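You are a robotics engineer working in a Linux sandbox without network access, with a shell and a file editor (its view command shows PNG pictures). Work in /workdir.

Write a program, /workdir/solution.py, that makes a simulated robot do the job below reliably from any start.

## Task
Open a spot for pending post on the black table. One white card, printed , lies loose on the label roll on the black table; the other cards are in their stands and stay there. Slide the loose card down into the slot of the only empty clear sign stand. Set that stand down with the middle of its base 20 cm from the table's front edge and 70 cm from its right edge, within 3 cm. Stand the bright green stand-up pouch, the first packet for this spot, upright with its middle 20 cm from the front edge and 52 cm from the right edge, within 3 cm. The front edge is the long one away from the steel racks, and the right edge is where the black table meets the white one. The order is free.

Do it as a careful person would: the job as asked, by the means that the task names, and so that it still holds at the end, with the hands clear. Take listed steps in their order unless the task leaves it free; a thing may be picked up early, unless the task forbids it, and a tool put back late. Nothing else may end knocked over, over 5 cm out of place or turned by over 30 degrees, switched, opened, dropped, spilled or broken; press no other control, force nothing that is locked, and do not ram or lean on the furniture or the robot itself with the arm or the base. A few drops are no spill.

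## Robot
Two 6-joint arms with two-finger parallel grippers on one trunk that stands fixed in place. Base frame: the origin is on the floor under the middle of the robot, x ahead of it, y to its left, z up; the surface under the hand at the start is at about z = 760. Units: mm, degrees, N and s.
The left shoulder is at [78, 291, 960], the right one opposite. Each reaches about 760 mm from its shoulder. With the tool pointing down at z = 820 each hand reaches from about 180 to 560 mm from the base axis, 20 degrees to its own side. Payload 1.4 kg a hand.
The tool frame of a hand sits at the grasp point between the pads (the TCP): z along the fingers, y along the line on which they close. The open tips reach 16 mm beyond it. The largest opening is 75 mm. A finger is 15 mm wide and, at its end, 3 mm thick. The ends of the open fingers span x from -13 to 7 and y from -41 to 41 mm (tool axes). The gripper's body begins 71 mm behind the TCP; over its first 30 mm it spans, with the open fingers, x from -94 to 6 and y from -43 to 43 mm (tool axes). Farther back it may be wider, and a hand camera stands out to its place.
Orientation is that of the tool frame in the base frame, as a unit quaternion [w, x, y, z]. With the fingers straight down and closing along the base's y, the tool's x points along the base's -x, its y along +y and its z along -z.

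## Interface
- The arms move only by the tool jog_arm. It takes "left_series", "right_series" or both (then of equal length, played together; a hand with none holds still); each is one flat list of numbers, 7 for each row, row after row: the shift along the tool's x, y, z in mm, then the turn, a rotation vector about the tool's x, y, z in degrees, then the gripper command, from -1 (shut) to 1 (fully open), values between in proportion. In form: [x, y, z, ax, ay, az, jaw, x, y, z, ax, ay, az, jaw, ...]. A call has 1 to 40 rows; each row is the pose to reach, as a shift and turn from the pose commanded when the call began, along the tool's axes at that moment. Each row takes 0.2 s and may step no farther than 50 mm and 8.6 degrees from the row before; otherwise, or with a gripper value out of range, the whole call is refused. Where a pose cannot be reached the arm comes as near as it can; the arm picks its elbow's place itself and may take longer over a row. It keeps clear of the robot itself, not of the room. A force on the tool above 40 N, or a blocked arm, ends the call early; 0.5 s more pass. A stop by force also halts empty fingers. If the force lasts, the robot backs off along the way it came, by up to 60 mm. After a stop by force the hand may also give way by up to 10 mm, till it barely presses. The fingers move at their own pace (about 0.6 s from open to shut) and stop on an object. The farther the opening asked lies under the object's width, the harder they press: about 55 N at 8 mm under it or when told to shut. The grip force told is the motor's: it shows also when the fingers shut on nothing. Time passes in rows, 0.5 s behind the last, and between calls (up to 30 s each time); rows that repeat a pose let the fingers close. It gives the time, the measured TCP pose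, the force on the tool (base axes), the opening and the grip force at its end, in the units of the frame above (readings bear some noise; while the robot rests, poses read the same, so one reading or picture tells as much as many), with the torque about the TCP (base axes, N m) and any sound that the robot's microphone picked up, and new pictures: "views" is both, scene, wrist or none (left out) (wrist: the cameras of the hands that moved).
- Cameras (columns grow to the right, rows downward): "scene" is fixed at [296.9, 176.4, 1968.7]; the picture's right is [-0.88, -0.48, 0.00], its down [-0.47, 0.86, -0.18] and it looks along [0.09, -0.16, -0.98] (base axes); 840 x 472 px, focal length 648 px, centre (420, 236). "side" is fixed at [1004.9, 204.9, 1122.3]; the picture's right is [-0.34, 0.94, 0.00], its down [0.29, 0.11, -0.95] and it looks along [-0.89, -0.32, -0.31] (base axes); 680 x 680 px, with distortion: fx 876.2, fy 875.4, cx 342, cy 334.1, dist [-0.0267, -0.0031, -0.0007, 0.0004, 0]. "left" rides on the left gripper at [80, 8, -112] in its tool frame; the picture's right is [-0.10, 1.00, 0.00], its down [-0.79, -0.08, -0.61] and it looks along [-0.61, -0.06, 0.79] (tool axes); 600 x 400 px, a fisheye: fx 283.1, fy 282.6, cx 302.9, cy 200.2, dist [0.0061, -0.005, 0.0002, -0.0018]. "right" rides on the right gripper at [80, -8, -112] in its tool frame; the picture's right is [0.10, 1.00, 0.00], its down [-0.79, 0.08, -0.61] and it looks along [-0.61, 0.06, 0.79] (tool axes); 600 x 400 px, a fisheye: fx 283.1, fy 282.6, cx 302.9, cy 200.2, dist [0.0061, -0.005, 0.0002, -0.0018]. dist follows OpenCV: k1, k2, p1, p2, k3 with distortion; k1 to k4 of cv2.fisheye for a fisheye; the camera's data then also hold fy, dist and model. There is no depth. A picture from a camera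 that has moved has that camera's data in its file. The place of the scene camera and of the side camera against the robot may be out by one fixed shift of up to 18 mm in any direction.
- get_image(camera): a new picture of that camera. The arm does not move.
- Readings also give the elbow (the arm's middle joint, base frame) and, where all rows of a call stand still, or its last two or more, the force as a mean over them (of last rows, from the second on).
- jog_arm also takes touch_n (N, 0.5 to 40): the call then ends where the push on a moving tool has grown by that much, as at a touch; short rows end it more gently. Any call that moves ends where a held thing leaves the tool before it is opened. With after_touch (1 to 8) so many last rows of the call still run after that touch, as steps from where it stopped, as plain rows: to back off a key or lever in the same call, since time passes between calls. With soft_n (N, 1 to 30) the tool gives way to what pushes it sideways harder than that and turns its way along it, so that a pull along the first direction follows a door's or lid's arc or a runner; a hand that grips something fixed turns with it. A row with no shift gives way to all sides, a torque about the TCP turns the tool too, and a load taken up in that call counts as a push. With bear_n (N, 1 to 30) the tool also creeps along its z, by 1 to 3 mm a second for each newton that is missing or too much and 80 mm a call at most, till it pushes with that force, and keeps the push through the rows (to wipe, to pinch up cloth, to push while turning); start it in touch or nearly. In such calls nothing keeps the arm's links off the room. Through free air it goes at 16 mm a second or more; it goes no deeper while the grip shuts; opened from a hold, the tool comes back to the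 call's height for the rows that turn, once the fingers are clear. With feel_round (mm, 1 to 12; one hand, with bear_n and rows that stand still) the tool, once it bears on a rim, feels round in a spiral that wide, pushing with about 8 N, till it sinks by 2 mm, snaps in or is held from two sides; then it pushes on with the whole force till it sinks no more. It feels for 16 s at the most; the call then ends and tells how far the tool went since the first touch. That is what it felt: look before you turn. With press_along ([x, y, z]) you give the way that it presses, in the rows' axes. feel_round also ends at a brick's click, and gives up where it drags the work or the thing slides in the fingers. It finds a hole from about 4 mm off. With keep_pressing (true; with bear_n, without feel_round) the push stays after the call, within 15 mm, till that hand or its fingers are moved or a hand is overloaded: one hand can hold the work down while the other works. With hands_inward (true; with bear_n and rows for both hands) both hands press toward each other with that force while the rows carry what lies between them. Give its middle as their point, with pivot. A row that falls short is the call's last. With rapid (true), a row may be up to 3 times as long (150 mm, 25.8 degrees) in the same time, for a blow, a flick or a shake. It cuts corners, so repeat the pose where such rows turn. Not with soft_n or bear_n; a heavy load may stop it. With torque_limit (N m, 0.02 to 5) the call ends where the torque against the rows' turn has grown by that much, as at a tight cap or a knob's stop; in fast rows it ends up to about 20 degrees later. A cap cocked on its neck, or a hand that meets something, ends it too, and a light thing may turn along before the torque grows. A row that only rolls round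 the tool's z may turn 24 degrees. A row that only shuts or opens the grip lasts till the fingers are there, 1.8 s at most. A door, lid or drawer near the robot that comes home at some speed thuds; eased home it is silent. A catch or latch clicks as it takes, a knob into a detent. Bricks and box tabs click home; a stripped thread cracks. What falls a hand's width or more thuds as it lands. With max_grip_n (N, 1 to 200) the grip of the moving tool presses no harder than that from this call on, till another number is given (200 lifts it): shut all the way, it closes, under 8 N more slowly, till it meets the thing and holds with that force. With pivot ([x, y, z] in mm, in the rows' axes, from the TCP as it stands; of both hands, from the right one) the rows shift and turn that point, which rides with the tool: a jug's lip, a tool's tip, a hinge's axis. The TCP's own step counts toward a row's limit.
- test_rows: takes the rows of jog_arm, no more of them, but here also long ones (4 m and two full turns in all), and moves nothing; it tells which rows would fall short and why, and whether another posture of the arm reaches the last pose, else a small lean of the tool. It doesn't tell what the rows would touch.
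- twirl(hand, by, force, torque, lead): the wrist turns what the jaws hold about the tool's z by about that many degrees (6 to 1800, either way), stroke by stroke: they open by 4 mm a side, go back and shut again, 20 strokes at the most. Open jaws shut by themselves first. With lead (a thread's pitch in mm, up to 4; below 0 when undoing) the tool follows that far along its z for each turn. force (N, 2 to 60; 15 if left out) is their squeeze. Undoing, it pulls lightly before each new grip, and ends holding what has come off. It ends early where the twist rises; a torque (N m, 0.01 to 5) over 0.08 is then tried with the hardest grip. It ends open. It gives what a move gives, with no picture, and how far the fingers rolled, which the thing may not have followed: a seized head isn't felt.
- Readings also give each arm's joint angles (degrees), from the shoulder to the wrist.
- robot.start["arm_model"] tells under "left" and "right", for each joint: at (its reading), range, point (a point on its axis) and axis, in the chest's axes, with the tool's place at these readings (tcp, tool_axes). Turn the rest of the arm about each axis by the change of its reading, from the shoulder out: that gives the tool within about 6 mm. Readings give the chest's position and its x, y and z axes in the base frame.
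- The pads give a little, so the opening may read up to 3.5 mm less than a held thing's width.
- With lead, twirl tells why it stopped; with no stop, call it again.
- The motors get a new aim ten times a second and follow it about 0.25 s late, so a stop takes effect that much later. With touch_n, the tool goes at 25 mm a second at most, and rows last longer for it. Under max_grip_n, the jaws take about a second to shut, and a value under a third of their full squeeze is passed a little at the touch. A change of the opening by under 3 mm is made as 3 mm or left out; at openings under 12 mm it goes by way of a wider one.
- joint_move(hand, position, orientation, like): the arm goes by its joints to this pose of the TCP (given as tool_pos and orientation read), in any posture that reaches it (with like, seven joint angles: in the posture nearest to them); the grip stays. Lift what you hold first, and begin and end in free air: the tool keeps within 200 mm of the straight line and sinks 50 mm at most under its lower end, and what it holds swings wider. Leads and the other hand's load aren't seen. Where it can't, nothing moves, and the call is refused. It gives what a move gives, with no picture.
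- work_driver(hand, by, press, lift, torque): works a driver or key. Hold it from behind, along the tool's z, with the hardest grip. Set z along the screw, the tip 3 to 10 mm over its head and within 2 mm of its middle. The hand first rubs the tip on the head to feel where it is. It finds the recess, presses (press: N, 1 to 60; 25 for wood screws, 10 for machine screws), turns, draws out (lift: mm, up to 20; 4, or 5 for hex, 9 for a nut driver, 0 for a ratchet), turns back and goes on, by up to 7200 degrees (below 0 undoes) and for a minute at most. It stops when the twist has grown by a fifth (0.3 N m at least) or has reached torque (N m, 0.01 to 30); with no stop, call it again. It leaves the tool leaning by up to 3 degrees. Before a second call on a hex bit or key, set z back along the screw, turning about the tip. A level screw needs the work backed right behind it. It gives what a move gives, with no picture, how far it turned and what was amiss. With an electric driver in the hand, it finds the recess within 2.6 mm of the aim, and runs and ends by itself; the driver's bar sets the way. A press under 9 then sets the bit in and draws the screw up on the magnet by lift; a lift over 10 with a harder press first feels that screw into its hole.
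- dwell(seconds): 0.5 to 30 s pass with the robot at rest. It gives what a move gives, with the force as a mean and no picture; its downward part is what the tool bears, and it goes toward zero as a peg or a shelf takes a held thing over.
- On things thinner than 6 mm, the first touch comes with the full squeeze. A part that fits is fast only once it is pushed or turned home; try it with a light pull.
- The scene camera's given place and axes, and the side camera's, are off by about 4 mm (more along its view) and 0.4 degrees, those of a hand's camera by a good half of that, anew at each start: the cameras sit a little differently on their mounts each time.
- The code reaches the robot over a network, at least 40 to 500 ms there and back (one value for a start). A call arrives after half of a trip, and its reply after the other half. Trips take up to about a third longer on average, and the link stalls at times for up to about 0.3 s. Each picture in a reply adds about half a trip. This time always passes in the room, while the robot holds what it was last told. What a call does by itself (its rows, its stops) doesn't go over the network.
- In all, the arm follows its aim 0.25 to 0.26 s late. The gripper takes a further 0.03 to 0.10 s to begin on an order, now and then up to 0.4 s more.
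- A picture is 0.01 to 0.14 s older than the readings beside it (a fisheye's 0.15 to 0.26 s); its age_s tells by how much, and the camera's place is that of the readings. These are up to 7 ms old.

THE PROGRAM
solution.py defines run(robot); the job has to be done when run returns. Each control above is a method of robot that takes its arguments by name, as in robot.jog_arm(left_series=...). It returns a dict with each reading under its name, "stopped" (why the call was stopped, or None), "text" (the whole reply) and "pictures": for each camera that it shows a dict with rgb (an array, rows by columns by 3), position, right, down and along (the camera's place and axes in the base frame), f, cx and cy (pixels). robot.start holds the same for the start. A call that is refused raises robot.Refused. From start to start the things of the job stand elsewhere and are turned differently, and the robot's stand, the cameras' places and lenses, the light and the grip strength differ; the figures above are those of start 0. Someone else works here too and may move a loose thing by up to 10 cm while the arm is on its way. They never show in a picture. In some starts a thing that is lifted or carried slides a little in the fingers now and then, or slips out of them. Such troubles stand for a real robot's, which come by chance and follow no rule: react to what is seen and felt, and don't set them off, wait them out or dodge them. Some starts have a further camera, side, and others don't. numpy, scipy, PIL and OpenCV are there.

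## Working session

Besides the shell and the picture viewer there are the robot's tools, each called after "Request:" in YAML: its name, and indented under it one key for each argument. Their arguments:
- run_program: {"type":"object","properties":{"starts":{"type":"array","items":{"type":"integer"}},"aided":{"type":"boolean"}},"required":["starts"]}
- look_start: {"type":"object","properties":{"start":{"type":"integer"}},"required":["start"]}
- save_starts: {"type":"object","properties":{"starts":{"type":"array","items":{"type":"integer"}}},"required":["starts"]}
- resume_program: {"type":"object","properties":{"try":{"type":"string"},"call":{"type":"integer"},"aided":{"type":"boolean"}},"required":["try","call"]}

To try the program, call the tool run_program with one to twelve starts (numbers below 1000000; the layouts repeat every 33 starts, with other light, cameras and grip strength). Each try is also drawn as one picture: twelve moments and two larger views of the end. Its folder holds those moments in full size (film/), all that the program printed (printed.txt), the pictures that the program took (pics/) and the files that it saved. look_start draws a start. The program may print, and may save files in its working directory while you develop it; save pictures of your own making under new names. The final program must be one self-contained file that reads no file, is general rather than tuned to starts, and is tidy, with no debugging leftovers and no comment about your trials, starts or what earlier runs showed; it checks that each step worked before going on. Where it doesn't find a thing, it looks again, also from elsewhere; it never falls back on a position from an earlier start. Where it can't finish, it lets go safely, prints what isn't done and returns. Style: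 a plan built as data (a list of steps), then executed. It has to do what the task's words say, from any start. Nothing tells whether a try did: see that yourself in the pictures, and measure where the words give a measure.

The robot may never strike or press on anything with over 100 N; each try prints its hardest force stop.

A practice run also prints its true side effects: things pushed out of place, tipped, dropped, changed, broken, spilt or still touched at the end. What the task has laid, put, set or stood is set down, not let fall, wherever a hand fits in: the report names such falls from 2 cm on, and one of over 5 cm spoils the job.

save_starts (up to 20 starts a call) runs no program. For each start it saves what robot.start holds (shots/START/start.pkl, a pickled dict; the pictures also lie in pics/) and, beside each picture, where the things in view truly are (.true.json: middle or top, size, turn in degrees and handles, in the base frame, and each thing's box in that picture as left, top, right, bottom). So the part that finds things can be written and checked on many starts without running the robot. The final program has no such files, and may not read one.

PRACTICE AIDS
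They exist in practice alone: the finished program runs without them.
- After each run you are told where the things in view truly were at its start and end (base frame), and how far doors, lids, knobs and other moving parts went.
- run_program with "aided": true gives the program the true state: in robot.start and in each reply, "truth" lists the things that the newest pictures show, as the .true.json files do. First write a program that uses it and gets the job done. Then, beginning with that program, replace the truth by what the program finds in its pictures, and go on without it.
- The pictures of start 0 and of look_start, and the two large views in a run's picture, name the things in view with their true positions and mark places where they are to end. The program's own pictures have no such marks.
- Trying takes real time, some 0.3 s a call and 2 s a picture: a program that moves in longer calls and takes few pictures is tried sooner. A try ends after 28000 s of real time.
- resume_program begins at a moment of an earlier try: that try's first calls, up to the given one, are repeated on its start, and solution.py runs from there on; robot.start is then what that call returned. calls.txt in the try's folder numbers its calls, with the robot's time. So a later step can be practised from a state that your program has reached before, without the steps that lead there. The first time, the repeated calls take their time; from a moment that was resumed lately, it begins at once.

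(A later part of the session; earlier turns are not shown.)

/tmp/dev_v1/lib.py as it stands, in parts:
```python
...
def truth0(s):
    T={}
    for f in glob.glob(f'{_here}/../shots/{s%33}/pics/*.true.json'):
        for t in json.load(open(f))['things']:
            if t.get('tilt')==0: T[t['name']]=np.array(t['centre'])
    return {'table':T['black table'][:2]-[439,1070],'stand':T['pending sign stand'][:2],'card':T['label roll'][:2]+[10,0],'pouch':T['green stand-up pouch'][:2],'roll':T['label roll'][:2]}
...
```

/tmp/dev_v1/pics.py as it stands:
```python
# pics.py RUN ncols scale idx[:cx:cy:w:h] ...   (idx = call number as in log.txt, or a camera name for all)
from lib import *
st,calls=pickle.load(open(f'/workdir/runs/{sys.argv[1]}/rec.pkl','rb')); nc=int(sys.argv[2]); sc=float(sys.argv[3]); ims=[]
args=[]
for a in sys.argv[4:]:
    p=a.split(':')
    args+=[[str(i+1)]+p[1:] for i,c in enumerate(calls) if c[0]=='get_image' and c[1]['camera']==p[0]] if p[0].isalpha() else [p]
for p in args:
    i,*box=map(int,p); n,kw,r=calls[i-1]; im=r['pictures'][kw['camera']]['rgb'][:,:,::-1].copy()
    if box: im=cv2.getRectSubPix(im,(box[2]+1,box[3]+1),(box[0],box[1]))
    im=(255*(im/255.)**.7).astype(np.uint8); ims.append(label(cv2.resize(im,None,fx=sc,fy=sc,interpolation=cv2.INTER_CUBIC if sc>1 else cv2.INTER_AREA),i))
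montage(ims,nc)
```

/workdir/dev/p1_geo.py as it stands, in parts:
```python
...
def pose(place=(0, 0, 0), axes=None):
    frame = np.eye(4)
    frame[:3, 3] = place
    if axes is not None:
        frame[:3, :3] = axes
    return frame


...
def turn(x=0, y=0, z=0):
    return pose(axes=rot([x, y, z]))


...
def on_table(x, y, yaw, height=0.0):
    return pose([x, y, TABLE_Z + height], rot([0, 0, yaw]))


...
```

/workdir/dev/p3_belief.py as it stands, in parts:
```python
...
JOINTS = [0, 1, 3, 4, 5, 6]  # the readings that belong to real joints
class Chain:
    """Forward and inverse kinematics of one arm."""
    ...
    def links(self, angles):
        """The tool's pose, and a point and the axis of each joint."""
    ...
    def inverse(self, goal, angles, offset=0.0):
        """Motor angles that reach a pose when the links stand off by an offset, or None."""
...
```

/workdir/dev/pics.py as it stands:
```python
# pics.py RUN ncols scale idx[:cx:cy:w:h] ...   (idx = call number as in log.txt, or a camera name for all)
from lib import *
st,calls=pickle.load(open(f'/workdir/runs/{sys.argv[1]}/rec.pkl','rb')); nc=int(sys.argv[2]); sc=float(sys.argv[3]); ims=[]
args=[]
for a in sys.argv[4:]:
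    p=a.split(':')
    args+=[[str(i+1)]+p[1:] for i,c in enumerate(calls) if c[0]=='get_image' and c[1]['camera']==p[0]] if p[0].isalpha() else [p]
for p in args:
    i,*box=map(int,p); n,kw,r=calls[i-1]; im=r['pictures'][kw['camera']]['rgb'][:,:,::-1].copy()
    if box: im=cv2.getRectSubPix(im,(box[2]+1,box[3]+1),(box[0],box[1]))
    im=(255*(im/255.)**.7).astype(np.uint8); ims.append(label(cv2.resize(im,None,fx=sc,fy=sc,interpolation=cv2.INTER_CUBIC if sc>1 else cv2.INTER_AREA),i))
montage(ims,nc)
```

Request:
run_program:
  starts: [1,2,3,5]
  aided: true

```text
start 1: the program ran to its end; ended at 132 s after 67 calls; force stops 0; side effects: none; picture: runs/009_start1/film.png
truly, at the start (base frame, mm): status card middle [460.0, -120.0, 828.0], turned 90.0 degrees; pending sign stand slot top [476.0, 53.0, 767.0], turned 90.0 degrees; pending sign stand middle [394.0, 53.0, 786.0], turned 90.0 degrees; black table middle [679.0, 530.0, 380.0], turned -90.0 degrees; green stand-up pouch middle [336.0, -105.0, 830.0], turned -90.0 degrees; small kraft pending parcel middle [555.0, -440.0, 795.0], turned -88.0 degrees; label roll middle [450.0, -120.0, 793.0], turned -90.0 degrees; dented exception parcel middle [592.0, -615.0, 791.0], turned -95.0 degrees
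truly, at the end (base frame, mm): status card middle [460.0, -120.0, 828.0], turned 90.0 degrees; pending sign stand slot top [522.0, 156.0, 767.0], turned 90.0 degrees; pending sign stand middle [440.0, 157.0, 786.0], turned 90.0 degrees; black table middle [679.0, 530.0, 380.0], turned -90.0 degrees; green stand-up pouch middle [441.0, -25.0, 828.0]; small kraft pending parcel middle [555.0, -440.0, 795.0], turned -88.0 degrees; label roll middle [450.0, -120.0, 793.0], turned -90.0 degrees
Trouble: the left arm stopped: it fell short of its path
Trouble: the left arm stopped: it fell short of its path
Trouble: the left arm stopped: it fell short of its path
Not done: slide the card into the stand

start 2: the program ran to its end; ended at 184 s after 121 calls; force stops 0; side effects: green pouch tipped; picture: runs/009_start2/film.png
truly, at the start (base frame, mm): status card middle [560.0, -120.0, 828.0], turned 90.0 degrees; pending sign stand slot top [551.0, 59.0, 767.0], turned 90.0 degrees; pending sign stand middle [469.0, 59.0, 786.0], turned 90.0 degrees; black table middle [779.0, 530.0, 380.0], turned -90.0 degrees; green stand-up pouch middle [425.0, -124.0, 830.0], turned -90.0 degrees; label roll middle [550.0, -120.0, 793.0], turned -90.0 degrees; small kraft pending parcel middle [655.0, -440.0, 795.0], turned -88.0 degrees
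truly, at the end (base frame, mm): status card middle [593.0, 157.0, 793.0], turned 91.0 degrees; pending sign stand slot top [614.0, 159.0, 767.0], turned 91.0 degrees; pending sign stand middle [532.0, 158.0, 786.0], turned 91.0 degrees; black table middle [779.0, 530.0, 380.0], turned -90.0 degrees; green stand-up pouch middle [515.0, 5.0, 774.0]
Trouble: the pouch is not in the hand
Trouble: lost sight of the pouch
Trouble: lost sight of the pouch
Trouble: lost sight of the pouch
Trouble: the card missed the slot
CRASH   File "solution.py", line 1177, in <genexpr>
    room = min(self.clearance(arm, posture, grasp.gap, skip=[thing] + ['card'] * self.seated)
                                                                      ~~~~~~~~~^~~~~~~~~~~~~
TypeError: can't multiply sequence by non-int of type 'numpy.bool'

start 3: the program ran to its end; ended at 143 s after 90 calls; force stops 0; side effects: none; picture: runs/009_start3/film.png
truly, at the start (base frame, mm): status card middle [460.0, -120.0, 828.0], turned 90.0 degrees; pending sign stand slot top [471.0, 33.0, 767.0], turned 90.0 degrees; pending sign stand middle [389.0, 33.0, 786.0], turned 90.0 degrees; black table middle [679.0, 530.0, 380.0], turned -90.0 degrees; green stand-up pouch middle [328.0, -105.0, 830.0], turned -90.0 degrees; label roll middle [450.0, -120.0, 793.0], turned -90.0 degrees; small kraft pending parcel middle [555.0, -440.0, 795.0], turned -88.0 degrees; dented exception parcel middle [592.0, -615.0, 791.0], turned -95.0 degrees
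truly, at the end (base frame, mm): status card middle [460.0, -120.0, 828.0], turned 90.0 degrees; pending sign stand slot top [525.0, 156.0, 767.0], turned 90.0 degrees; pending sign stand middle [442.0, 156.0, 786.0], turned 90.0 degrees; black table middle [679.0, 530.0, 380.0], turned -90.0 degrees; green stand-up pouch middle [426.0, -21.0, 828.0]; small kraft pending parcel middle [555.0, -440.0, 795.0], turned -88.0 degrees; label roll middle [450.0, -120.0, 793.0], turned -90.0 degrees
Trouble: the left arm stopped: it fell short of its path
Trouble: the left arm stopped: it fell short of its path
Trouble: the left arm stopped: it fell short of its path
Not done: slide the card into the stand

start 5: the program ran to its end; ended at 144 s after 88 calls; force stops 0; side effects: none; picture: runs/009_start5/film.png
truly, at the start (base frame, mm): status card middle [510.0, -170.0, 828.0], turned 90.0 degrees; pending sign stand slot top [459.0, -10.0, 767.0], turned 90.0 degrees; pending sign stand middle [377.0, -10.0, 786.0], turned 90.0 degrees; black table middle [729.0, 480.0, 380.0], turned -90.0 degrees; green stand-up pouch middle [379.0, -188.0, 830.0], turned -90.0 degrees; label roll middle [500.0, -170.0, 793.0], turned -90.0 degrees; small kraft pending parcel middle [605.0, -490.0, 795.0], turned -88.0 degrees
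truly, at the end (base frame, mm): status card middle [551.0, 108.0, 793.0], turned 90.0 degrees; pending sign stand slot top [572.0, 109.0, 767.0], turned 90.0 degrees; pending sign stand middle [490.0, 109.0, 786.0], turned 90.0 degrees; black table middle [729.0, 480.0, 380.0], turned -90.0 degrees; green stand-up pouch middle [476.0, -81.0, 828.0]; small kraft pending parcel middle [605.0, -490.0, 795.0], turned -88.0 degrees; label roll middle [505.0, -174.0, 793.0], turned -94.0 degrees
Done.
```

```bash
cd /workdir; for d in $(ls -d runs/* | tail -4); do echo $d; grep -E 'TROUBLE|^miss|^rel|^cover|^dip|route|Error' $d/log.txt | uniq | cut -c1-130; done
```

```text
runs/009_start1
miss stand [ -45.82 -101.45]
route 18.00 [[397.0, 55.0, 0.0], [444.0, 157.0, 0.0]]
miss stand [-0.52  3.33]
miss pouch [-105.19  -79.52]
route 18.00 [[340.0, -103.0, 0.0], [340.0, -103.0, 0.0], [340.0, -25.0, -0.0], [445.0, -25.0, -0.0]]
miss pouch [-1.33  2.37]
dip 0
TROUBLE the left arm stopped: it fell short of its path
dip 0
TROUBLE the left arm stopped: it fell short of its path
dip 0
TROUBLE the left arm stopped: it fell short of its path
miss stand [-0.54  4.94]
miss pouch [-1.23  2.35]
runs/009_start2
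miss stand [-71.02 -92.6 ]
route 18.00 [[478.0, 57.0, 0.0], [549.0, 150.0, -0.0]]
miss stand [-0.54 -0.02]
miss pouch [-117.11  -96.82]
route 15.04 [[431.0, -127.0, 0.0], [431.0, -127.0, 0.0], [431.0, -34.0, -0.0], [548.0, -34.0, -0.0]]
TROUBLE the pouch is not in the hand
miss pouch [-43.83  -6.49]
TROUBLE lost sight of the pouch
miss pouch [-43.79  -6.62]
TROUBLE lost sight of the pouch
miss pouch [-43.77  -6.61]
TROUBLE lost sight of the pouch
miss pouch [-43.75  -6.58]
dip 0
rel [-18.62  32.12  11.64  -2.54  -0.82 -12.6 ] tip [-21.99  45.11   0.    -0.32  -0.04  -8.92]
rel [ -4.99  34.49   4.8   -2.96  -0.01 -12.04] tip [-21.88  44.39  -0.01  -0.33  -0.07  -8.97]
rel [  9.99  36.92   1.93  -3.29  -0.64 -11.64] tip [-21.95  44.25   0.01  -0.35  -0.05  -9.08]
rel [  9.85  43.53   2.32  -1.8   -0.16 -12.65] tip [-22.02  44.11   0.03  -0.34  -0.05  -9.09]
rel [23.64 43.14  1.94 -0.03 -0.24 -0.31] tip [-22.27  43.37   0.1   -0.3   -0.03  -8.93]
cover 23.64 [0.74 7.05]
TROUBLE the card missed the slot
rel [-21.42  34.71  12.42  -3.07  -0.43 -11.76] tip [-21.97  43.45   0.07  -0.27  -0.09  -8.99]
rel [ -6.12  34.36   4.21  -2.88   0.18 -11.75] tip [-22.02  43.48   0.07  -0.26  -0.12  -9.08]
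rel [  8.98  33.42   1.84  -2.99  -0.62 -12.22] tip [-21.87  43.51   0.09  -0.26  -0.1   -8.89]
rel [ 10.75  43.5    1.53  -1.75  -0.32 -12.49] tip [-22.09  43.34   0.09  -0.26  -0.11  -9.01]
rel [23.25 43.28  1.5  -0.04 -0.09  0.06] tip [-22.23  43.26   0.09  -0.26  -0.11  -8.95]
cover 23.25 [1.37 6.73]
rel [45.03 45.07  1.79 -0.07 -0.    0.16] tip [-21.97  43.27   0.1   -0.26  -0.1   -8.85]
cover 45.03 [1.15 5.04]
rel [57.51 43.25  0.94  0.07  0.   -0.05] tip [ 243.86 -144.07 -957.65  -36.45 -105.02 -105.82]
cover 57.51 [1.52 7.98]
miss stand [-8.17  6.52]
miss pouch [-43.72  -9.82]
TypeError: can't multiply sequence by non-int of type 'numpy.bool'
runs/009_start3
miss stand [ -51.98 -123.47]
route 14.63 [[451.0, -8.0, -2.0], [442.0, 155.0, -0.0]]
miss stand [22.32  7.13]
route 18.00 [[452.0, 162.0, 2.0], [430.0, 155.0, 0.0]]
miss stand [ 1.85 -0.87]
miss pouch [-113.05  -83.77]
route 18.00 [[321.0, -109.0, 2.0], [321.0, -109.0, 2.0], [321.0, -24.0, 0.0], [431.0, -24.0, 0.0]]
miss pouch [-14.58   1.99]
dip 2
TROUBLE the left arm stopped: it fell short of its path
dip 2
TROUBLE the left arm stopped: it fell short of its path
dip 2
TROUBLE the left arm stopped: it fell short of its path
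miss stand [ 2.08 -1.86]
miss pouch [-14.68   0.95]
runs/009_start5
miss stand [-113.6  -116.12]
route 18.00 [[378.0, -15.0, -0.0], [492.0, 101.0, -0.0]]
miss stand [0.13 0.57]
miss pouch [-113.11 -115.34]
route 18.00 [[375.0, -193.0, 2.0], [375.0, -193.0, 2.0], [375.0, -78.0, -1.0], [488.0, -78.0, -1.0]]
miss pouch [-12.76  -3.95]
dip 0
rel [-16.59  24.25  13.84  -2.68  -0.7  -16.01] tip [-24.13  45.26  -0.27  -0.36   0.04  -6.31]
rel [ -6.74  32.28   8.98  -2.98  -0.44 -12.22] tip [-23.76  45.81  -0.36  -0.36   0.04  -6.33]
rel [  8.14  36.21   0.66  -3.15  -0.57 -11.83] tip [-23.77  45.88  -0.41  -0.38   0.04  -6.15]
rel [  8.82  44.41   0.82  -1.98  -0.18 -12.31] tip [-23.74  46.12  -0.47  -0.4    0.03  -6.18]
rel [22.75 44.27  1.3  -0.23 -0.02  0.16] tip [-23.22  45.77  -0.47  -0.41   0.05  -6.11]
cover 22.75 [2.54 5.05]
rel [45.18 45.78  1.21  0.2   0.09  0.13] tip [-22.98  45.69  -0.5   -0.43   0.05  -6.13]
cover 45.18 [4.22 4.13]
rel [57.01 43.02  1.18  0.09 -0.    0.1 ] tip [ 278.91 -110.07 -913.26  -36.25 -105.87 -104.86]
cover 57.01 [2.   6.99]
miss stand [-0.08  3.51]
miss pouch [-13.14  -5.31]
```

```bash
cd /workdir; sed -n '/STEP slide/,/TROUBLE/p' runs/009_start1/log.txt | cut -c1-420;  sed -n '/STEP slide/,/TROUBLE/p' runs/009_start3/log.txt | cut -c1-420; echo; sed -n '/STEP stand the/,/TROUBLE/p' runs/009_start2/log.txt | head -24 | cut -c1-220; echo; sed -n '1,/^miss stand .22/p' runs/009_start3/log.txt | cut -c1-200; cd dev; python3 pics.py 009_start2 4 0.6 right side
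```

```text
STEP slide the card into the stand
[44] scene
see scene card 0.99 [ 464.  -119.   827.5] -0.46 ([460.0, -120.0, 828.0], 90.0, 0)
see scene pouch 1.00 [443.8 -23.6 760. ] -0.83 ([441.0, -25.0, 828.0], None, None)
see scene table 0.97 [ 241.5 -544.7  760. ] -0.40 ([679.0, 530.0, 380.0], -90.0, 0)
see scene roll 1.00 [ 454.1 -119.2  760. ] 0.00 ([450.0, -120.0, 793.0], -90.0, 0)
dip 0
   l t 79.80 n 34 at [ 409.4 -102.9  921.8] err [-1.1  2.7 -1.7] dq [ 0.01  0.08  0.69 -0.95  0.16 -0.26] F [0.1, 0.1, -0.4] gap 24.40 0.00  
[46] left
see left card 0.93 [ 463.9 -119.5  827.5] -0.30 ([460.0, -120.0, 828.0], 90.0, 0)
see left roll 0.90 [ 454.2 -119.9  760. ] 0.00 ([450.0, -120.0, 793.0], -90.0, 0)
   l t 81.90 n 5 at [400.  -94.8 895. ] err [ 8.7 -7.2 19.2] dq [-0.72 -2.6  -1.57  4.2  -0.87 -0.34] F [0.0, 0.3, 1.9] gap 24.40 0.00  ["left hand out of reach, approached as far as the arm can: row 4 (row 4: the arm would meet the robot's body; short by 11.0 mm and 0.0 degrees)"]
TROUBLE the left arm stopped: it fell short of its path
STEP slide the card into the stand
[65] scene
see scene card 1.00 [ 452.2 -120.7  827.5] 0.41 ([460.0, -120.0, 828.0], 90.0, 0)
see scene pouch 0.94 [417.4 -21.2 760. ] -0.65 ([426.0, -21.0, 828.0], None, None)
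see scene table 0.97 [ 235.6 -544.4  760. ] 0.38 ([679.0, 530.0, 380.0], -90.0, 0)
see scene roll 0.66 [ 442.2 -121.3  760. ] -0.00 ([450.0, -120.0, 793.0], -90.0, 0)
dip 2
   l t 96.70 n 33 at [ 396.6 -107.4  922.3] err [-1.4  0.8 -2.5] dq [ 0.13  0.12  0.34 -0.14  0.11  0.2 ] F [-0.5, 2.5, 3.2] gap 24.50 0.00  
[67] left
see left card 0.95 [ 452.4 -120.4  827.5] 0.32 ([460.0, -120.0, 828.0], 90.0, 0)
see left roll 0.89 [ 442.4 -120.7  760. ] 0.00 ([450.0, -120.0, 793.0], -90.0, 0)
   l t 98.20 n 5 at [387.4 -96.4 893.8] err [ 8.6 -8.3 17.7] dq [-0.68 -2.05 -2.19  3.91 -0.69 -0.15] F [0.4, -0.2, 2.7] gap 24.50 0.10  ["left hand out of reach, approached as far as the arm can: row 4 (row 4: the arm would meet the robot's body; short by 9.0 mm and 0.0 degrees)"]
TROUBLE the left arm stopped: it fell short of its path

STEP stand the pouch on its spot
miss pouch [-117.11  -96.82]
   r t 37.70 n 16 at [ 368.1 -130.   923.2] err [-0.7 -1.2 -1.8] dq [-0.15 -0.1   0.48 -0.34 -0.18 -0.25] F [-1.6, -2.6, 1.0] gap 66.10 0.00  
[27] right
see right pouch 0.99 [ 430.8 -127.4  760. ] 0.67 ([425.0, -124.0, 830.0], -90.0, 0)
   r t 38.90 n 2 at [ 379.6 -127.1  907.9] err [-1.   0.8 -1.7] dq [ 0.26  0.16  0.19 -0.19  0.12 -0.02] F [-1.4, -1.1, 0.8] gap 66.10 0.00  
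[29] right
see right pouch 0.98 [ 430.8 -127.2  760. ] 0.20 ([425.0, -124.0, 830.0], -90.0, 0)
route 15.04 [[431.0, -127.0, 0.0], [431.0, -127.0, 0.0], [431.0, -34.0, -0.0], [548.0, -34.0, -0.0]]
   r t 41.00 n 7 at [ 428.9 -127.8  849.3] err [-1.7 -0.6 -0.4] dq [ 0.08 -0.2   0.3   0.06  0.07  0.05] F [-5.9, -2.3, 1.6] gap 66.10 0.10  
   grip r t 44.50 [ 432.2 -125.7  851.3] 31.90 13.50 
   grip r t 45.30 [ 432.2 -125.8  851.3] 32.20 14.80 
   r t 46.90 n 5 at [ 428.1 -128.7  867.5] err [-4.1 -2.9 -8.8] dq [-0.13  0.88  0.36  0.43 -0.09  0.3 ] F [-0.9, 0.3, -4.6] gap 32.20 14.50  
[34] right
see right pouch 0.83 [ 420.8 -124.6  777.2] -7.59 ([419.0, -120.0, 833.0], None, None)
[35] side
side card ([560.0, -120.0, 828.0], 90.0, 0) stand ([539.0, 151.0, 786.0], 90.0, 0) pouch ([419.0, -120.0, 833.0], None, None) roll ([550.0, -120.0, 793.0], -90.0, 0)
   r t 51.60 n 18 at [545.3 -39.1 869.4] err [-8.  -2.5 -6.2] dq [ 0.04  0.15  0.16  1.95 -0.46  0.39] F [-12.3, -6.0, -1.1] gap 5.60 10.50  
[37] right
see right pouch 0.00 [536.4 -37.5 779. ] -0.23 ([510.0, -47.0, 827.0], None, None)
TROUBLE the pouch is not in the hand
STEP stand the pouch on its spot
miss pouch [-43.72  -9.82]
Traceback (most recent call last):

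STEP find the table and the things
   l t 4.00 n 13 at [ 244.9  439.  1029.4] err [-0.1 -1.  -0.6] dq [ 0.3   0.07  0.08  0.13  0.13 -0.17] F [1.7, -1.0, 0.7] gap 14.80 0.10  
   r t 6.10 n 3 at [ 244.9 -439.  1030.8] err [-0.1  1.   0.8] dq [ 0.3  -0.08 -0.13  0.21  0.23  0.24] F [1.4, 0.9, 1.3] gap 15.10 0.10  
[5] scene
see scene card 0.84 [ 459.5 -128.8  827.5] 0.08 ([460.0, -120.0, 828.0], 90.0, 0)
see scene stand 0.93 [390.8  24.2 760. ] 0.12 ([389.0, 33.0, 786.0], 90.0, 0)
see scene pouch 0.93 [ 329.1 -113.8  760. ] 2.69 ([328.0, -105.0, 830.0], -90.0, 0)
see scene roll 0.00 [ 461.8 -127.9  760. ] 0.00 ([450.0, -120.0, 793.0], -90.0, 0)
[6] right
see right card 0.90 [ 461.2 -127.2  827.5] 0.04 ([460.0, -120.0, 828.0], 90.0, 0)
see right pouch 0.88 [ 327.4 -109.6  760. ] 2.73 ([328.0, -105.0, 830.0], -90.0, 0)
see right roll 0.31 [ 451.2 -125.9  760. ] -0.00 ([450.0, -120.0, 793.0], -90.0, 0)
see right table 0.99 [ 240.5 -546.2  760. ] -0.49 ([679.0, 530.0, 380.0], -90.0, 0)
[7] scene
see scene table 0.97 [ 240.1 -544.3  760. ] -0.19 ([679.0, 530.0, 380.0], -90.0, 0)
see scene roll 0.59 [ 450.6 -123.1  760. ] -0.00 ([450.0, -120.0, 793.0], -90.0, 0)
STEP set the stand down on its spot
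miss stand [ -51.98 -123.47]
   l t 13.80 n 20 at [397.8  34.8 857.4] err [-1.3  0.6  0.8] dq [ 0.   -0.35  0.18  0.26 -0.24  0.21] F [-1.2, 2.3, 2.3] gap 36.00 0.10  
[9] left
see left stand 1.00 [444.4   0.3 760. ] 0.47 ([470.0, 3.0, 786.0], 90.0, 0)
   l t 17.60 n 10 at [458.3  40.2 847.6] err [-0.6  0.8 -1.7] dq [-0.1   0.08  0.44 -0.62 -0.16  0.06] F [-3.9, 2.0, -1.8] gap 36.00 0.00  
[11] left
see left stand 1.00 [453.   -5.9 760. ] -0.57 ([470.0, 3.0, 786.0], 90.0, 0)
   l t 19.00 n 3 at [478.8  22.4 835.7] err [-0.4 -0.  -0.2] dq [ 0.   -0.03  0.27 -0.37 -0.11 -0.26] F [-6.7, 4.4, 1.3] gap 36.00 0.00  
[13] left
see left stand 0.95 [451.3  -7.5 760. ] -1.51 ([470.0, 3.0, 786.0], 90.0, 0)
route 14.63 [[451.0, -8.0, -2.0], [442.0, 155.0, -0.0]]
   l t 20.80 n 5 at [506.   -4.5 800.7] err [ 0.4  1.6 -0.1] dq [-0.07 -0.05  0.    0.22  0.31 -0.02] F [-5.1, 3.9, 2.2] gap 36.00 0.00  
   grip l t 21.70 [506.9  -6.2 801.8] 2.50 57.00 
   grip l t 22.50 [506.9  -6.2 801.8] 2.50 56.90 
   l t 24.10 n 5 at [503.9  -4.  817.7] err [-3.   2.2 -9.2] dq [ 0.    0.87 -0.1   0.71 -0.   -0.  ] F [0.3, 1.1, -3.7] gap 2.50 56.80  
[18] left
see left stand 0.99 [450.4  -5.  777. ] -1.20 ([469.0, 5.0, 802.0], 90.0, 1)
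[19] side
side card ([460.0, -120.0, 828.0], 90.0, 0) stand ([469.0, 5.0, 802.0], 90.0, 1) pouch ([328.0, -105.0, 830.0], -90.0, 0) roll ([450.0, -120.0, 793.0], -90.0, 0)
   l t 27.40 n 12 at [494.9 158.3 823.1] err [-0.9  1.2 -2.9] dq [-0.13  0.33 -0.12  0.37 -0.04  0.09] F [4.2, -2.4, -3.9] gap 2.50 57.40  
[21] left
see left stand 0.96 [441.2 155.9 782.6] -0.05 ([458.0, 165.0, 808.0], 92.0, 2)
   l t 29.30 n 6 at [498.4 157.3 801.8] err [2.7 0.2 2.7] dq [-0.14 -0.13 -0.29 -0.06 -0.05  0.04] F [0.1, -0.2, 1.0] gap 2.50 57.40  
   grip l t 30.30 [498.4 156.7 800.9] 36.40 0.10 
   l t 32.30 n 7 at [466.5 186.5 846.5] err [ 3.7 -1.3  4.7] dq [ 0.05 -0.25  0.02 -1.09 -0.03 -0.04] F [4.7, -1.8, -2.3] gap 36.40 0.00  
[25] left
see left stand 1.00 [444.1 154.5 760. ] -0.43 ([463.0, 164.0, 786.0], 91.0, 0)
   l t 36.50 n 17 at [ 245.6  441.5 1031.4] err [0.6 0.9 0.7] dq [-0.14 -0.46  0.24 -0.51 -0.14 -0.32] F [0.9, -2.0, -3.3] gap 15.50 0.10  
[27] scene
see scene stand 0.98 [452.2 162.6 760. ] 1.58 ([463.0, 164.0, 786.0], 91.0, 0)
see scene pouch 0.92 [ 317.1 -107.7  760. ] 2.95 ([328.0, -105.0, 830.0], -90.0, 0)
see scene card 1.00 [ 450.  -121.8  827.5] 0.19 ([460.0, -120.0, 828.0], 90.0, 0)
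see scene table 0.93 [ 231.9 -545.   760. ] 0.17 ([679.0, 530.0, 380.0], -90.0, 0)
see scene roll 0.62 [ 439.9 -122.6  760. ] -0.00 ([450.0, -120.0, 793.0], -90.0, 0)
miss stand [22.32  7.13]
```

View /workdir/runs/009_start1/film.png

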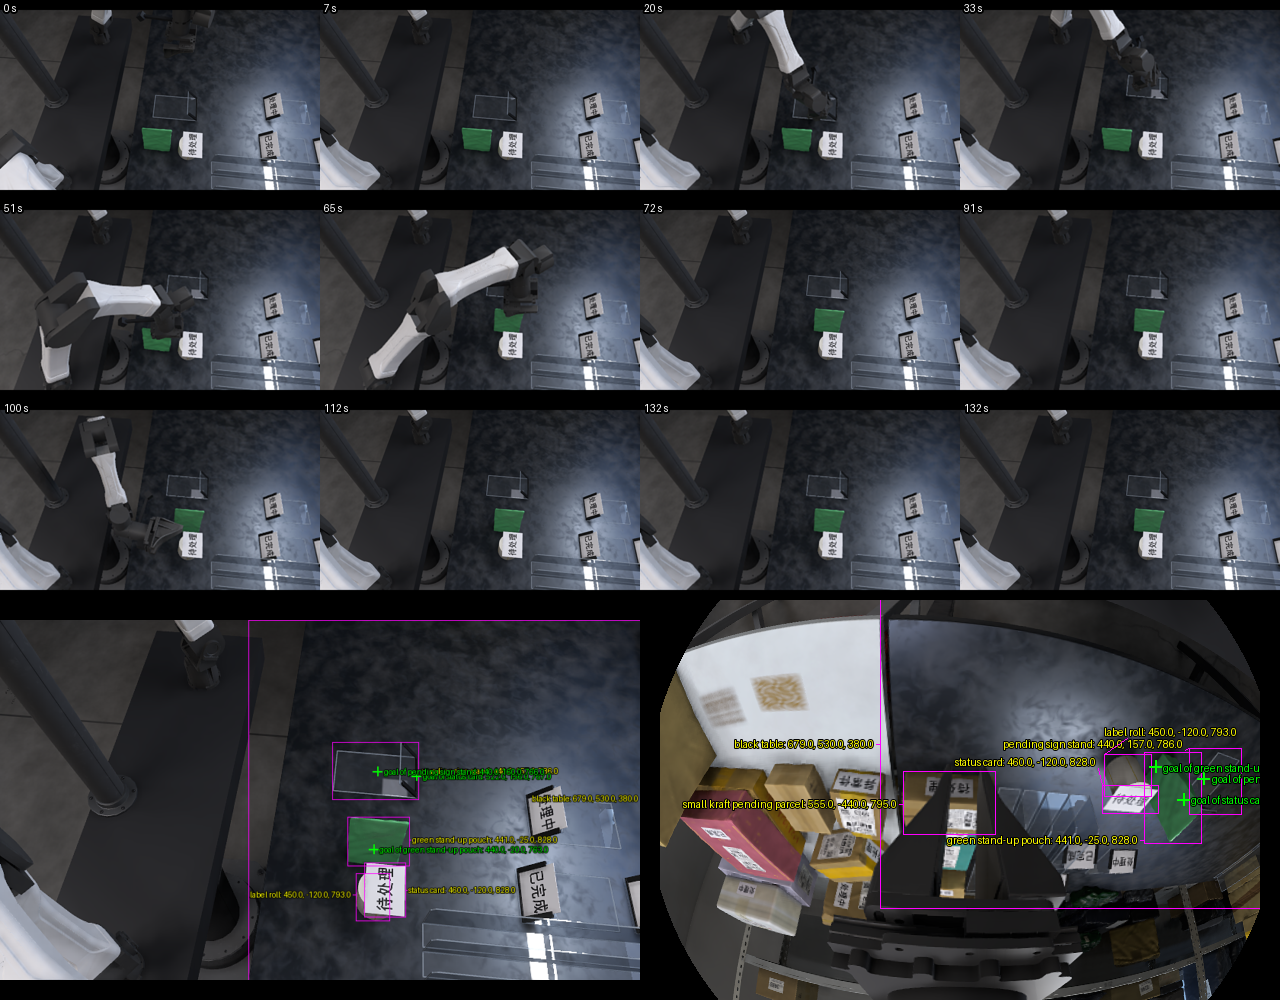

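View /workdir/runs/009_start2/film.png

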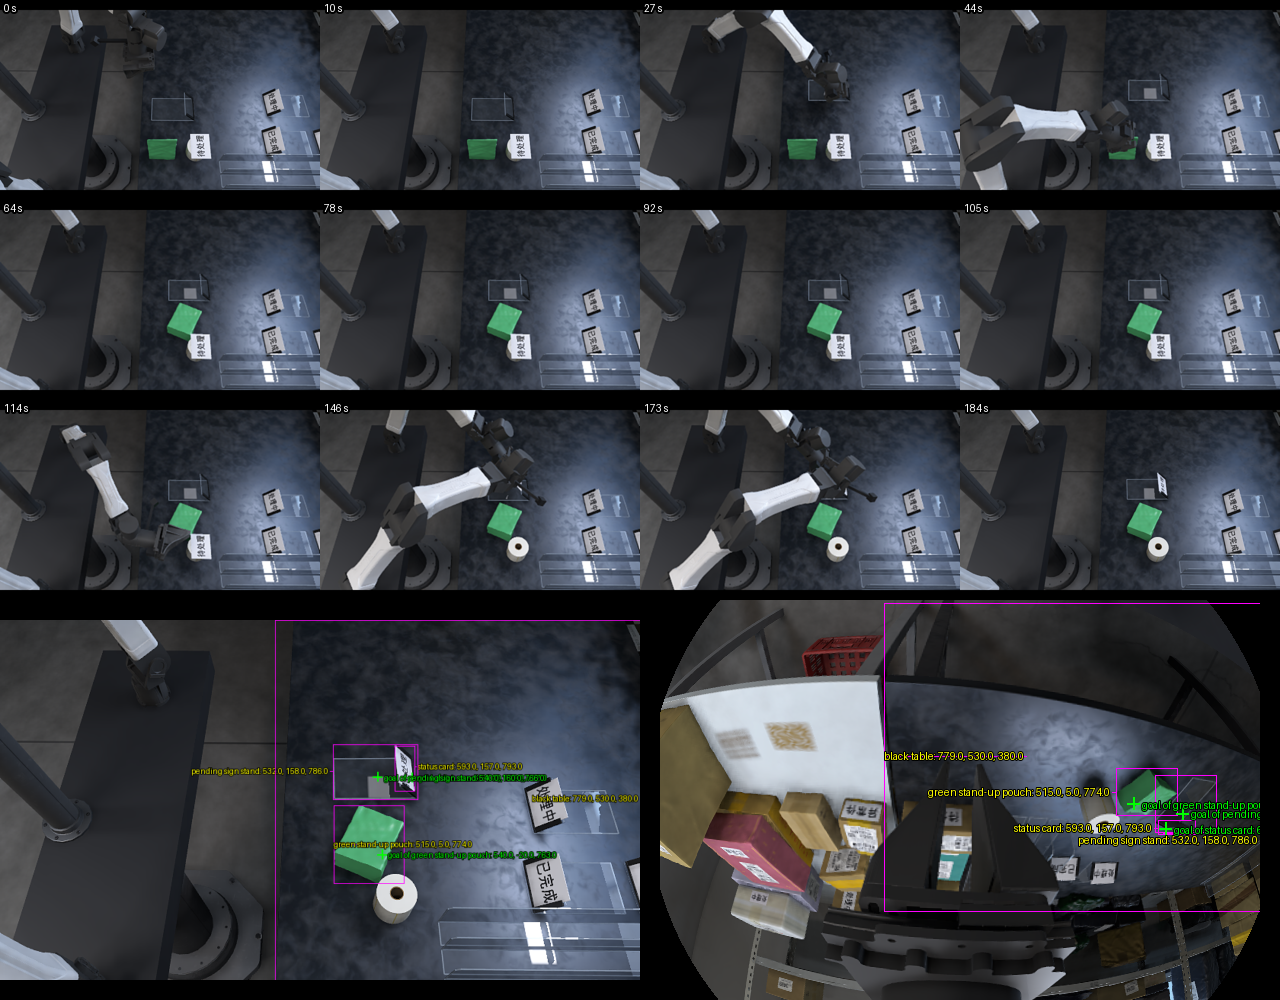

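```bash
cd /workdir/dev; grep -E '^\[' ../runs/009_start2/log.txt | tr '\n' ' ' | cut -c1-400; python3 pics.py 009_start2 3 0.8 29 34 35:300:420:600:400 37 38:300:420:600:400 45; sed -n '/STEP stand the/,/STEP slide/p' ../runs/009_start5/log.txt | head -28 | cut -c1-170
```

```text
[5] scene [6] right [7] scene [9] left [11] left [16] left [17] side [19] left [23] left [25] scene [27] right [29] right [34] right [35] side [37] right [38] side [44] scene [46] left [47] side [49] scene [51] left [52] side [54] scene [56] left [57] side [59] scene [60] scene [62] left [64] left [71] side [74] side [76] left [78] left [79] right [81] left [82] right [84] left [85] right [87] lef
STEP stand the pouch on its spot
miss pouch [-113.11 -115.34]
   r t 43.00 n 11 at [ 361.3 -194.5  946.5] err [ 0.6 -0.9 -0. ] dq [-0.24  0.4  -0.47  0.44 -0.22 -0.48] F [-4.5, -1.2, -1.8] gap 66.20 0.10  
[27] right
see right pouch 0.99 [ 375.2 -192.6  760. ] 2.48 ([379.0, -188.0, 830.0], -90.0, 0)
   r t 44.70 n 2 at [ 361.7 -191.1  927.8] err [-0.3  1.7  0.8] dq [ 0.24 -0.25  0.13 -0.17 -0.08  0.27] F [0.2, -0.5, 1.7] gap 66.20 0.10  
[29] right
see right pouch 0.96 [ 374.8 -192.5  760. ] 2.33 ([379.0, -188.0, 830.0], -90.0, 0)
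route 18.00 [[375.0, -193.0, 2.0], [375.0, -193.0, 2.0], [375.0, -78.0, -1.0], [488.0, -78.0, -1.0]]
   r t 47.20 n 7 at [ 374.4 -194.3  850.2] err [-0.7 -2.1  0.1] dq [-0.33 -0.48  0.65 -0.45 -0.12 -0.4 ] F [0.3, 0.7, 1.9] gap 66.20 0.10  
   grip r t 51.80 [ 373.2 -193.8  846.9] 13.10 7.00 
   grip r t 52.70 [ 373.2 -193.8  846.9] 13.10 6.70 
   r t 54.80 n 4 at [ 369.6 -194.3  865.5] err [-3.5 -0.7 -6.4] dq [ 0.    0.88  0.42 -0.09 -0.2  -0.2 ] F [-0.4, 0.2, -4.4] gap 7.90 18.10  
[34] right
see right pouch 0.98 [ 370.  -192.   772.2] 2.06 ([375.0, -192.0, 844.0], None, None)
[35] side
side card ([510.0, -170.0, 828.0], 90.0, 0) stand ([490.0, 106.0, 786.0], 90.0, 0) pouch ([375.0, -191.0, 844.0], None, None) roll ([500.0, -170.0, 793.0], -90.0, 0)
   r t 60.00 n 18 at [490.3 -77.2 872.3] err [-1.   0.7 -5.9] dq [ 0.15 -0.09  1.55 -1.15  0.03 -0.09] F [-9.9, -4.8, -3.5] gap 7.50 13.30  
[37] right
see right pouch 0.95 [482.5 -77.9 775.7] 1.77 ([491.0, -81.0, 847.0], None, None)
   r t 62.20 n 5 at [490.4 -79.2 852.7] err [-3.8 -1.  -2. ] dq [ 0.13  0.32 -0.08  0.85  0.16  0.16] F [7.4, 3.5, -0.1] gap 7.40 13.40  
   grip r t 63.50 [492.3 -78.7 852.8] 65.90 0.00 
[40] right
see right pouch 0.96 [477.8 -80.5 760. ] 1.44 ([475.0, -81.0, 828.0], None, None)
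   r t 69.30 n 23 at [ 246.8 -438.6 1032.7] err [2.2 1.  3.2] dq [ 0.56 -0.08 -0.66  0.17  0.15  0.49] F [1.4, -0.1, 0.6] gap 15.00 0.00  
[42] scene
see scene stand 0.93 [490.2 102.5 760. ] -0.46 ([490.0, 106.0, 786.0], 90.0, 0)
see scene pouch 0.79 [475.7 -82.4 760. ] 1.50 ([476.0, -81.0, 828.0], None, None)Traceback (most recent call last):
  File "/workdir/dev/pics.py", line 9, in <module>
    i,*box=map(int,p); n,kw,r=calls[i-1]; im=r['pictures'][kw['camera']]['rgb'][:,:,::-1].copy()
                                                           ~~^^^^^^^^^^
KeyError: 'camera'
```

View /tmp/m.png

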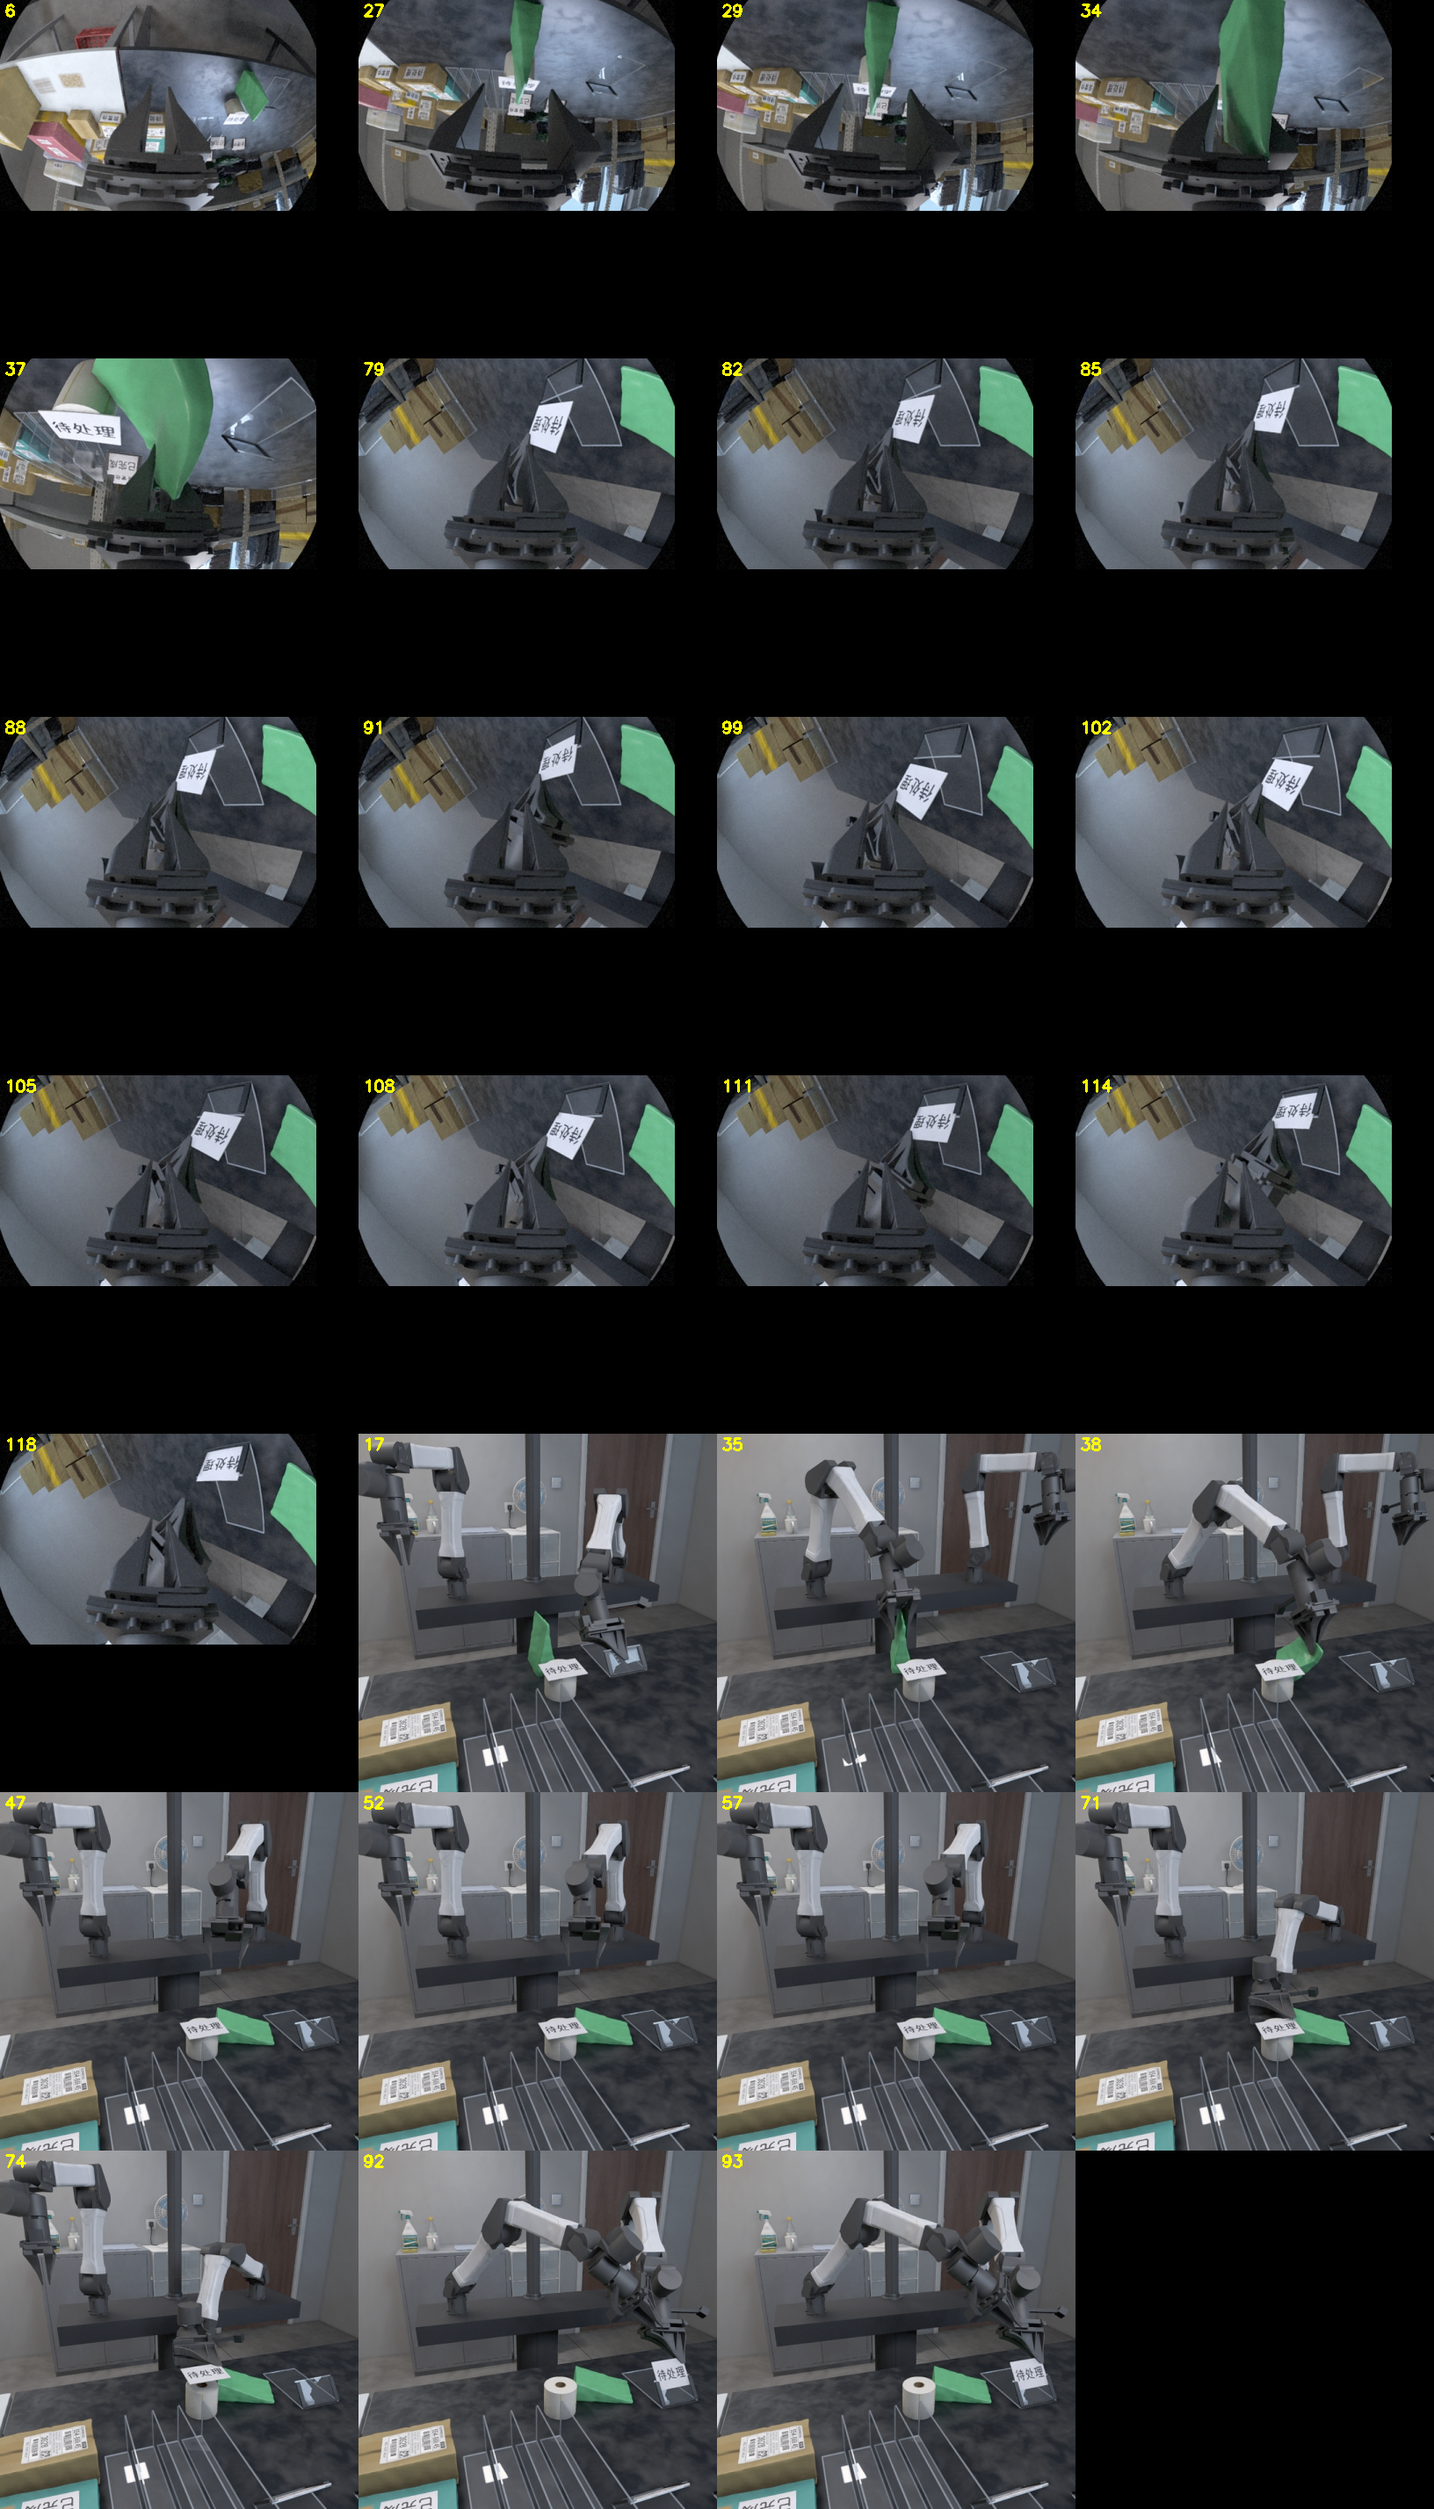

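```bash
cd /workdir/dev
cat > t13.py <<'E'
from lib import *
d=pickle.load(open('../shots/0/start.pkl','rb')); C=Chain(d,'right'); L=Chain(d,'left')
print(d['arm_model']['right']['range'])
def minlean(C,x,y,yaw):
    for lean in range(-30,60,2):
        if all(C.inverse(on_table(x,y,yaw,h)@pose([-6,0,0])@turn(y=180-lean),C.at) is not None for h in (82,120)): return lean
for x in (440,490,540):
    for y in (-70,-20,30): print(x,y,[minlean(C,x,y,w) for w in (-20,-10,0,10,20,35)],[minlean(L,x,y,w) for w in (20,0,-20,-35)])
from collections import Counter
print(Counter(tuple(truth0(s)['table'].tolist()) for s in range(33)))
for run,k in (('009_start1',47),('009_start3',68)):
    st,c=pickle.load(open(f'../runs/{run}/rec.pkl','rb')); q=np.array(c[k-1][2]['left_joint angles'])[JOINTS]; print(q,L.links(q)[1].round())
E
python3 t13.py
```

```text
[[-148.0, 173.0], [-88.0, 118.0], [0.0, 0.0], [2.0, 175.0], [-88.0, 88.0], [2.0, 178.0], [-118.0, 118.0]]
440 -70 [-8, -6, -4, -4, -4, -4] [22, 16, 16, 14]
440 -20 [-2, 0, 0, 2, 2, 2] [6, 6, 8, 8]
440 30 [8, 8, 8, 8, 8, 8] [-4, 0, 0, 2]
490 -70 [4, 4, 4, 6, 6, 6] [38, 28, 24, 24]
490 -20 [12, 12, 12, 10, 10, 10] [22, 18, 16, 16]
490 30 [24, 22, 20, 18, 18, 18] [10, 10, 10, 10]
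540 -70 [18, 16, 16, 16, 16, 16] [54, 38, 34, 32]
540 -20 [26, 24, 22, 22, 20, 20] [36, 28, 26, 26]
540 30 [40, 34, 30, 28, 28, 26] [24, 20, 20, 20]
Counter({(290.0, -540.0): 9, (340.0, -540.0): 6, (290.0, -590.0): 6, (240.0, -540.0): 5, (340.0, -490.0): 3, (240.0, -490.0): 2, (340.0, -590.0): 2})
[ 67.1  55.7 107.2 -71.5 148.  -86.8] [[  60.  300.  919.]
 [  68.  282.  960.]
 [ 153.   81. 1109.]
 [ 203.  -39.  892.]
 [ 232. -108.  930.]
 [ 267. -112.  890.]]
[ 70.9  52.9 107.9 -70.  153.3 -87.1] [[  60.  300.  919.]
 [  67.  281.  960.]
 [ 135.   82. 1119.]
 [ 180.  -48.  907.]
 [ 205. -118.  946.]
 [ 239. -122.  906.]]
```

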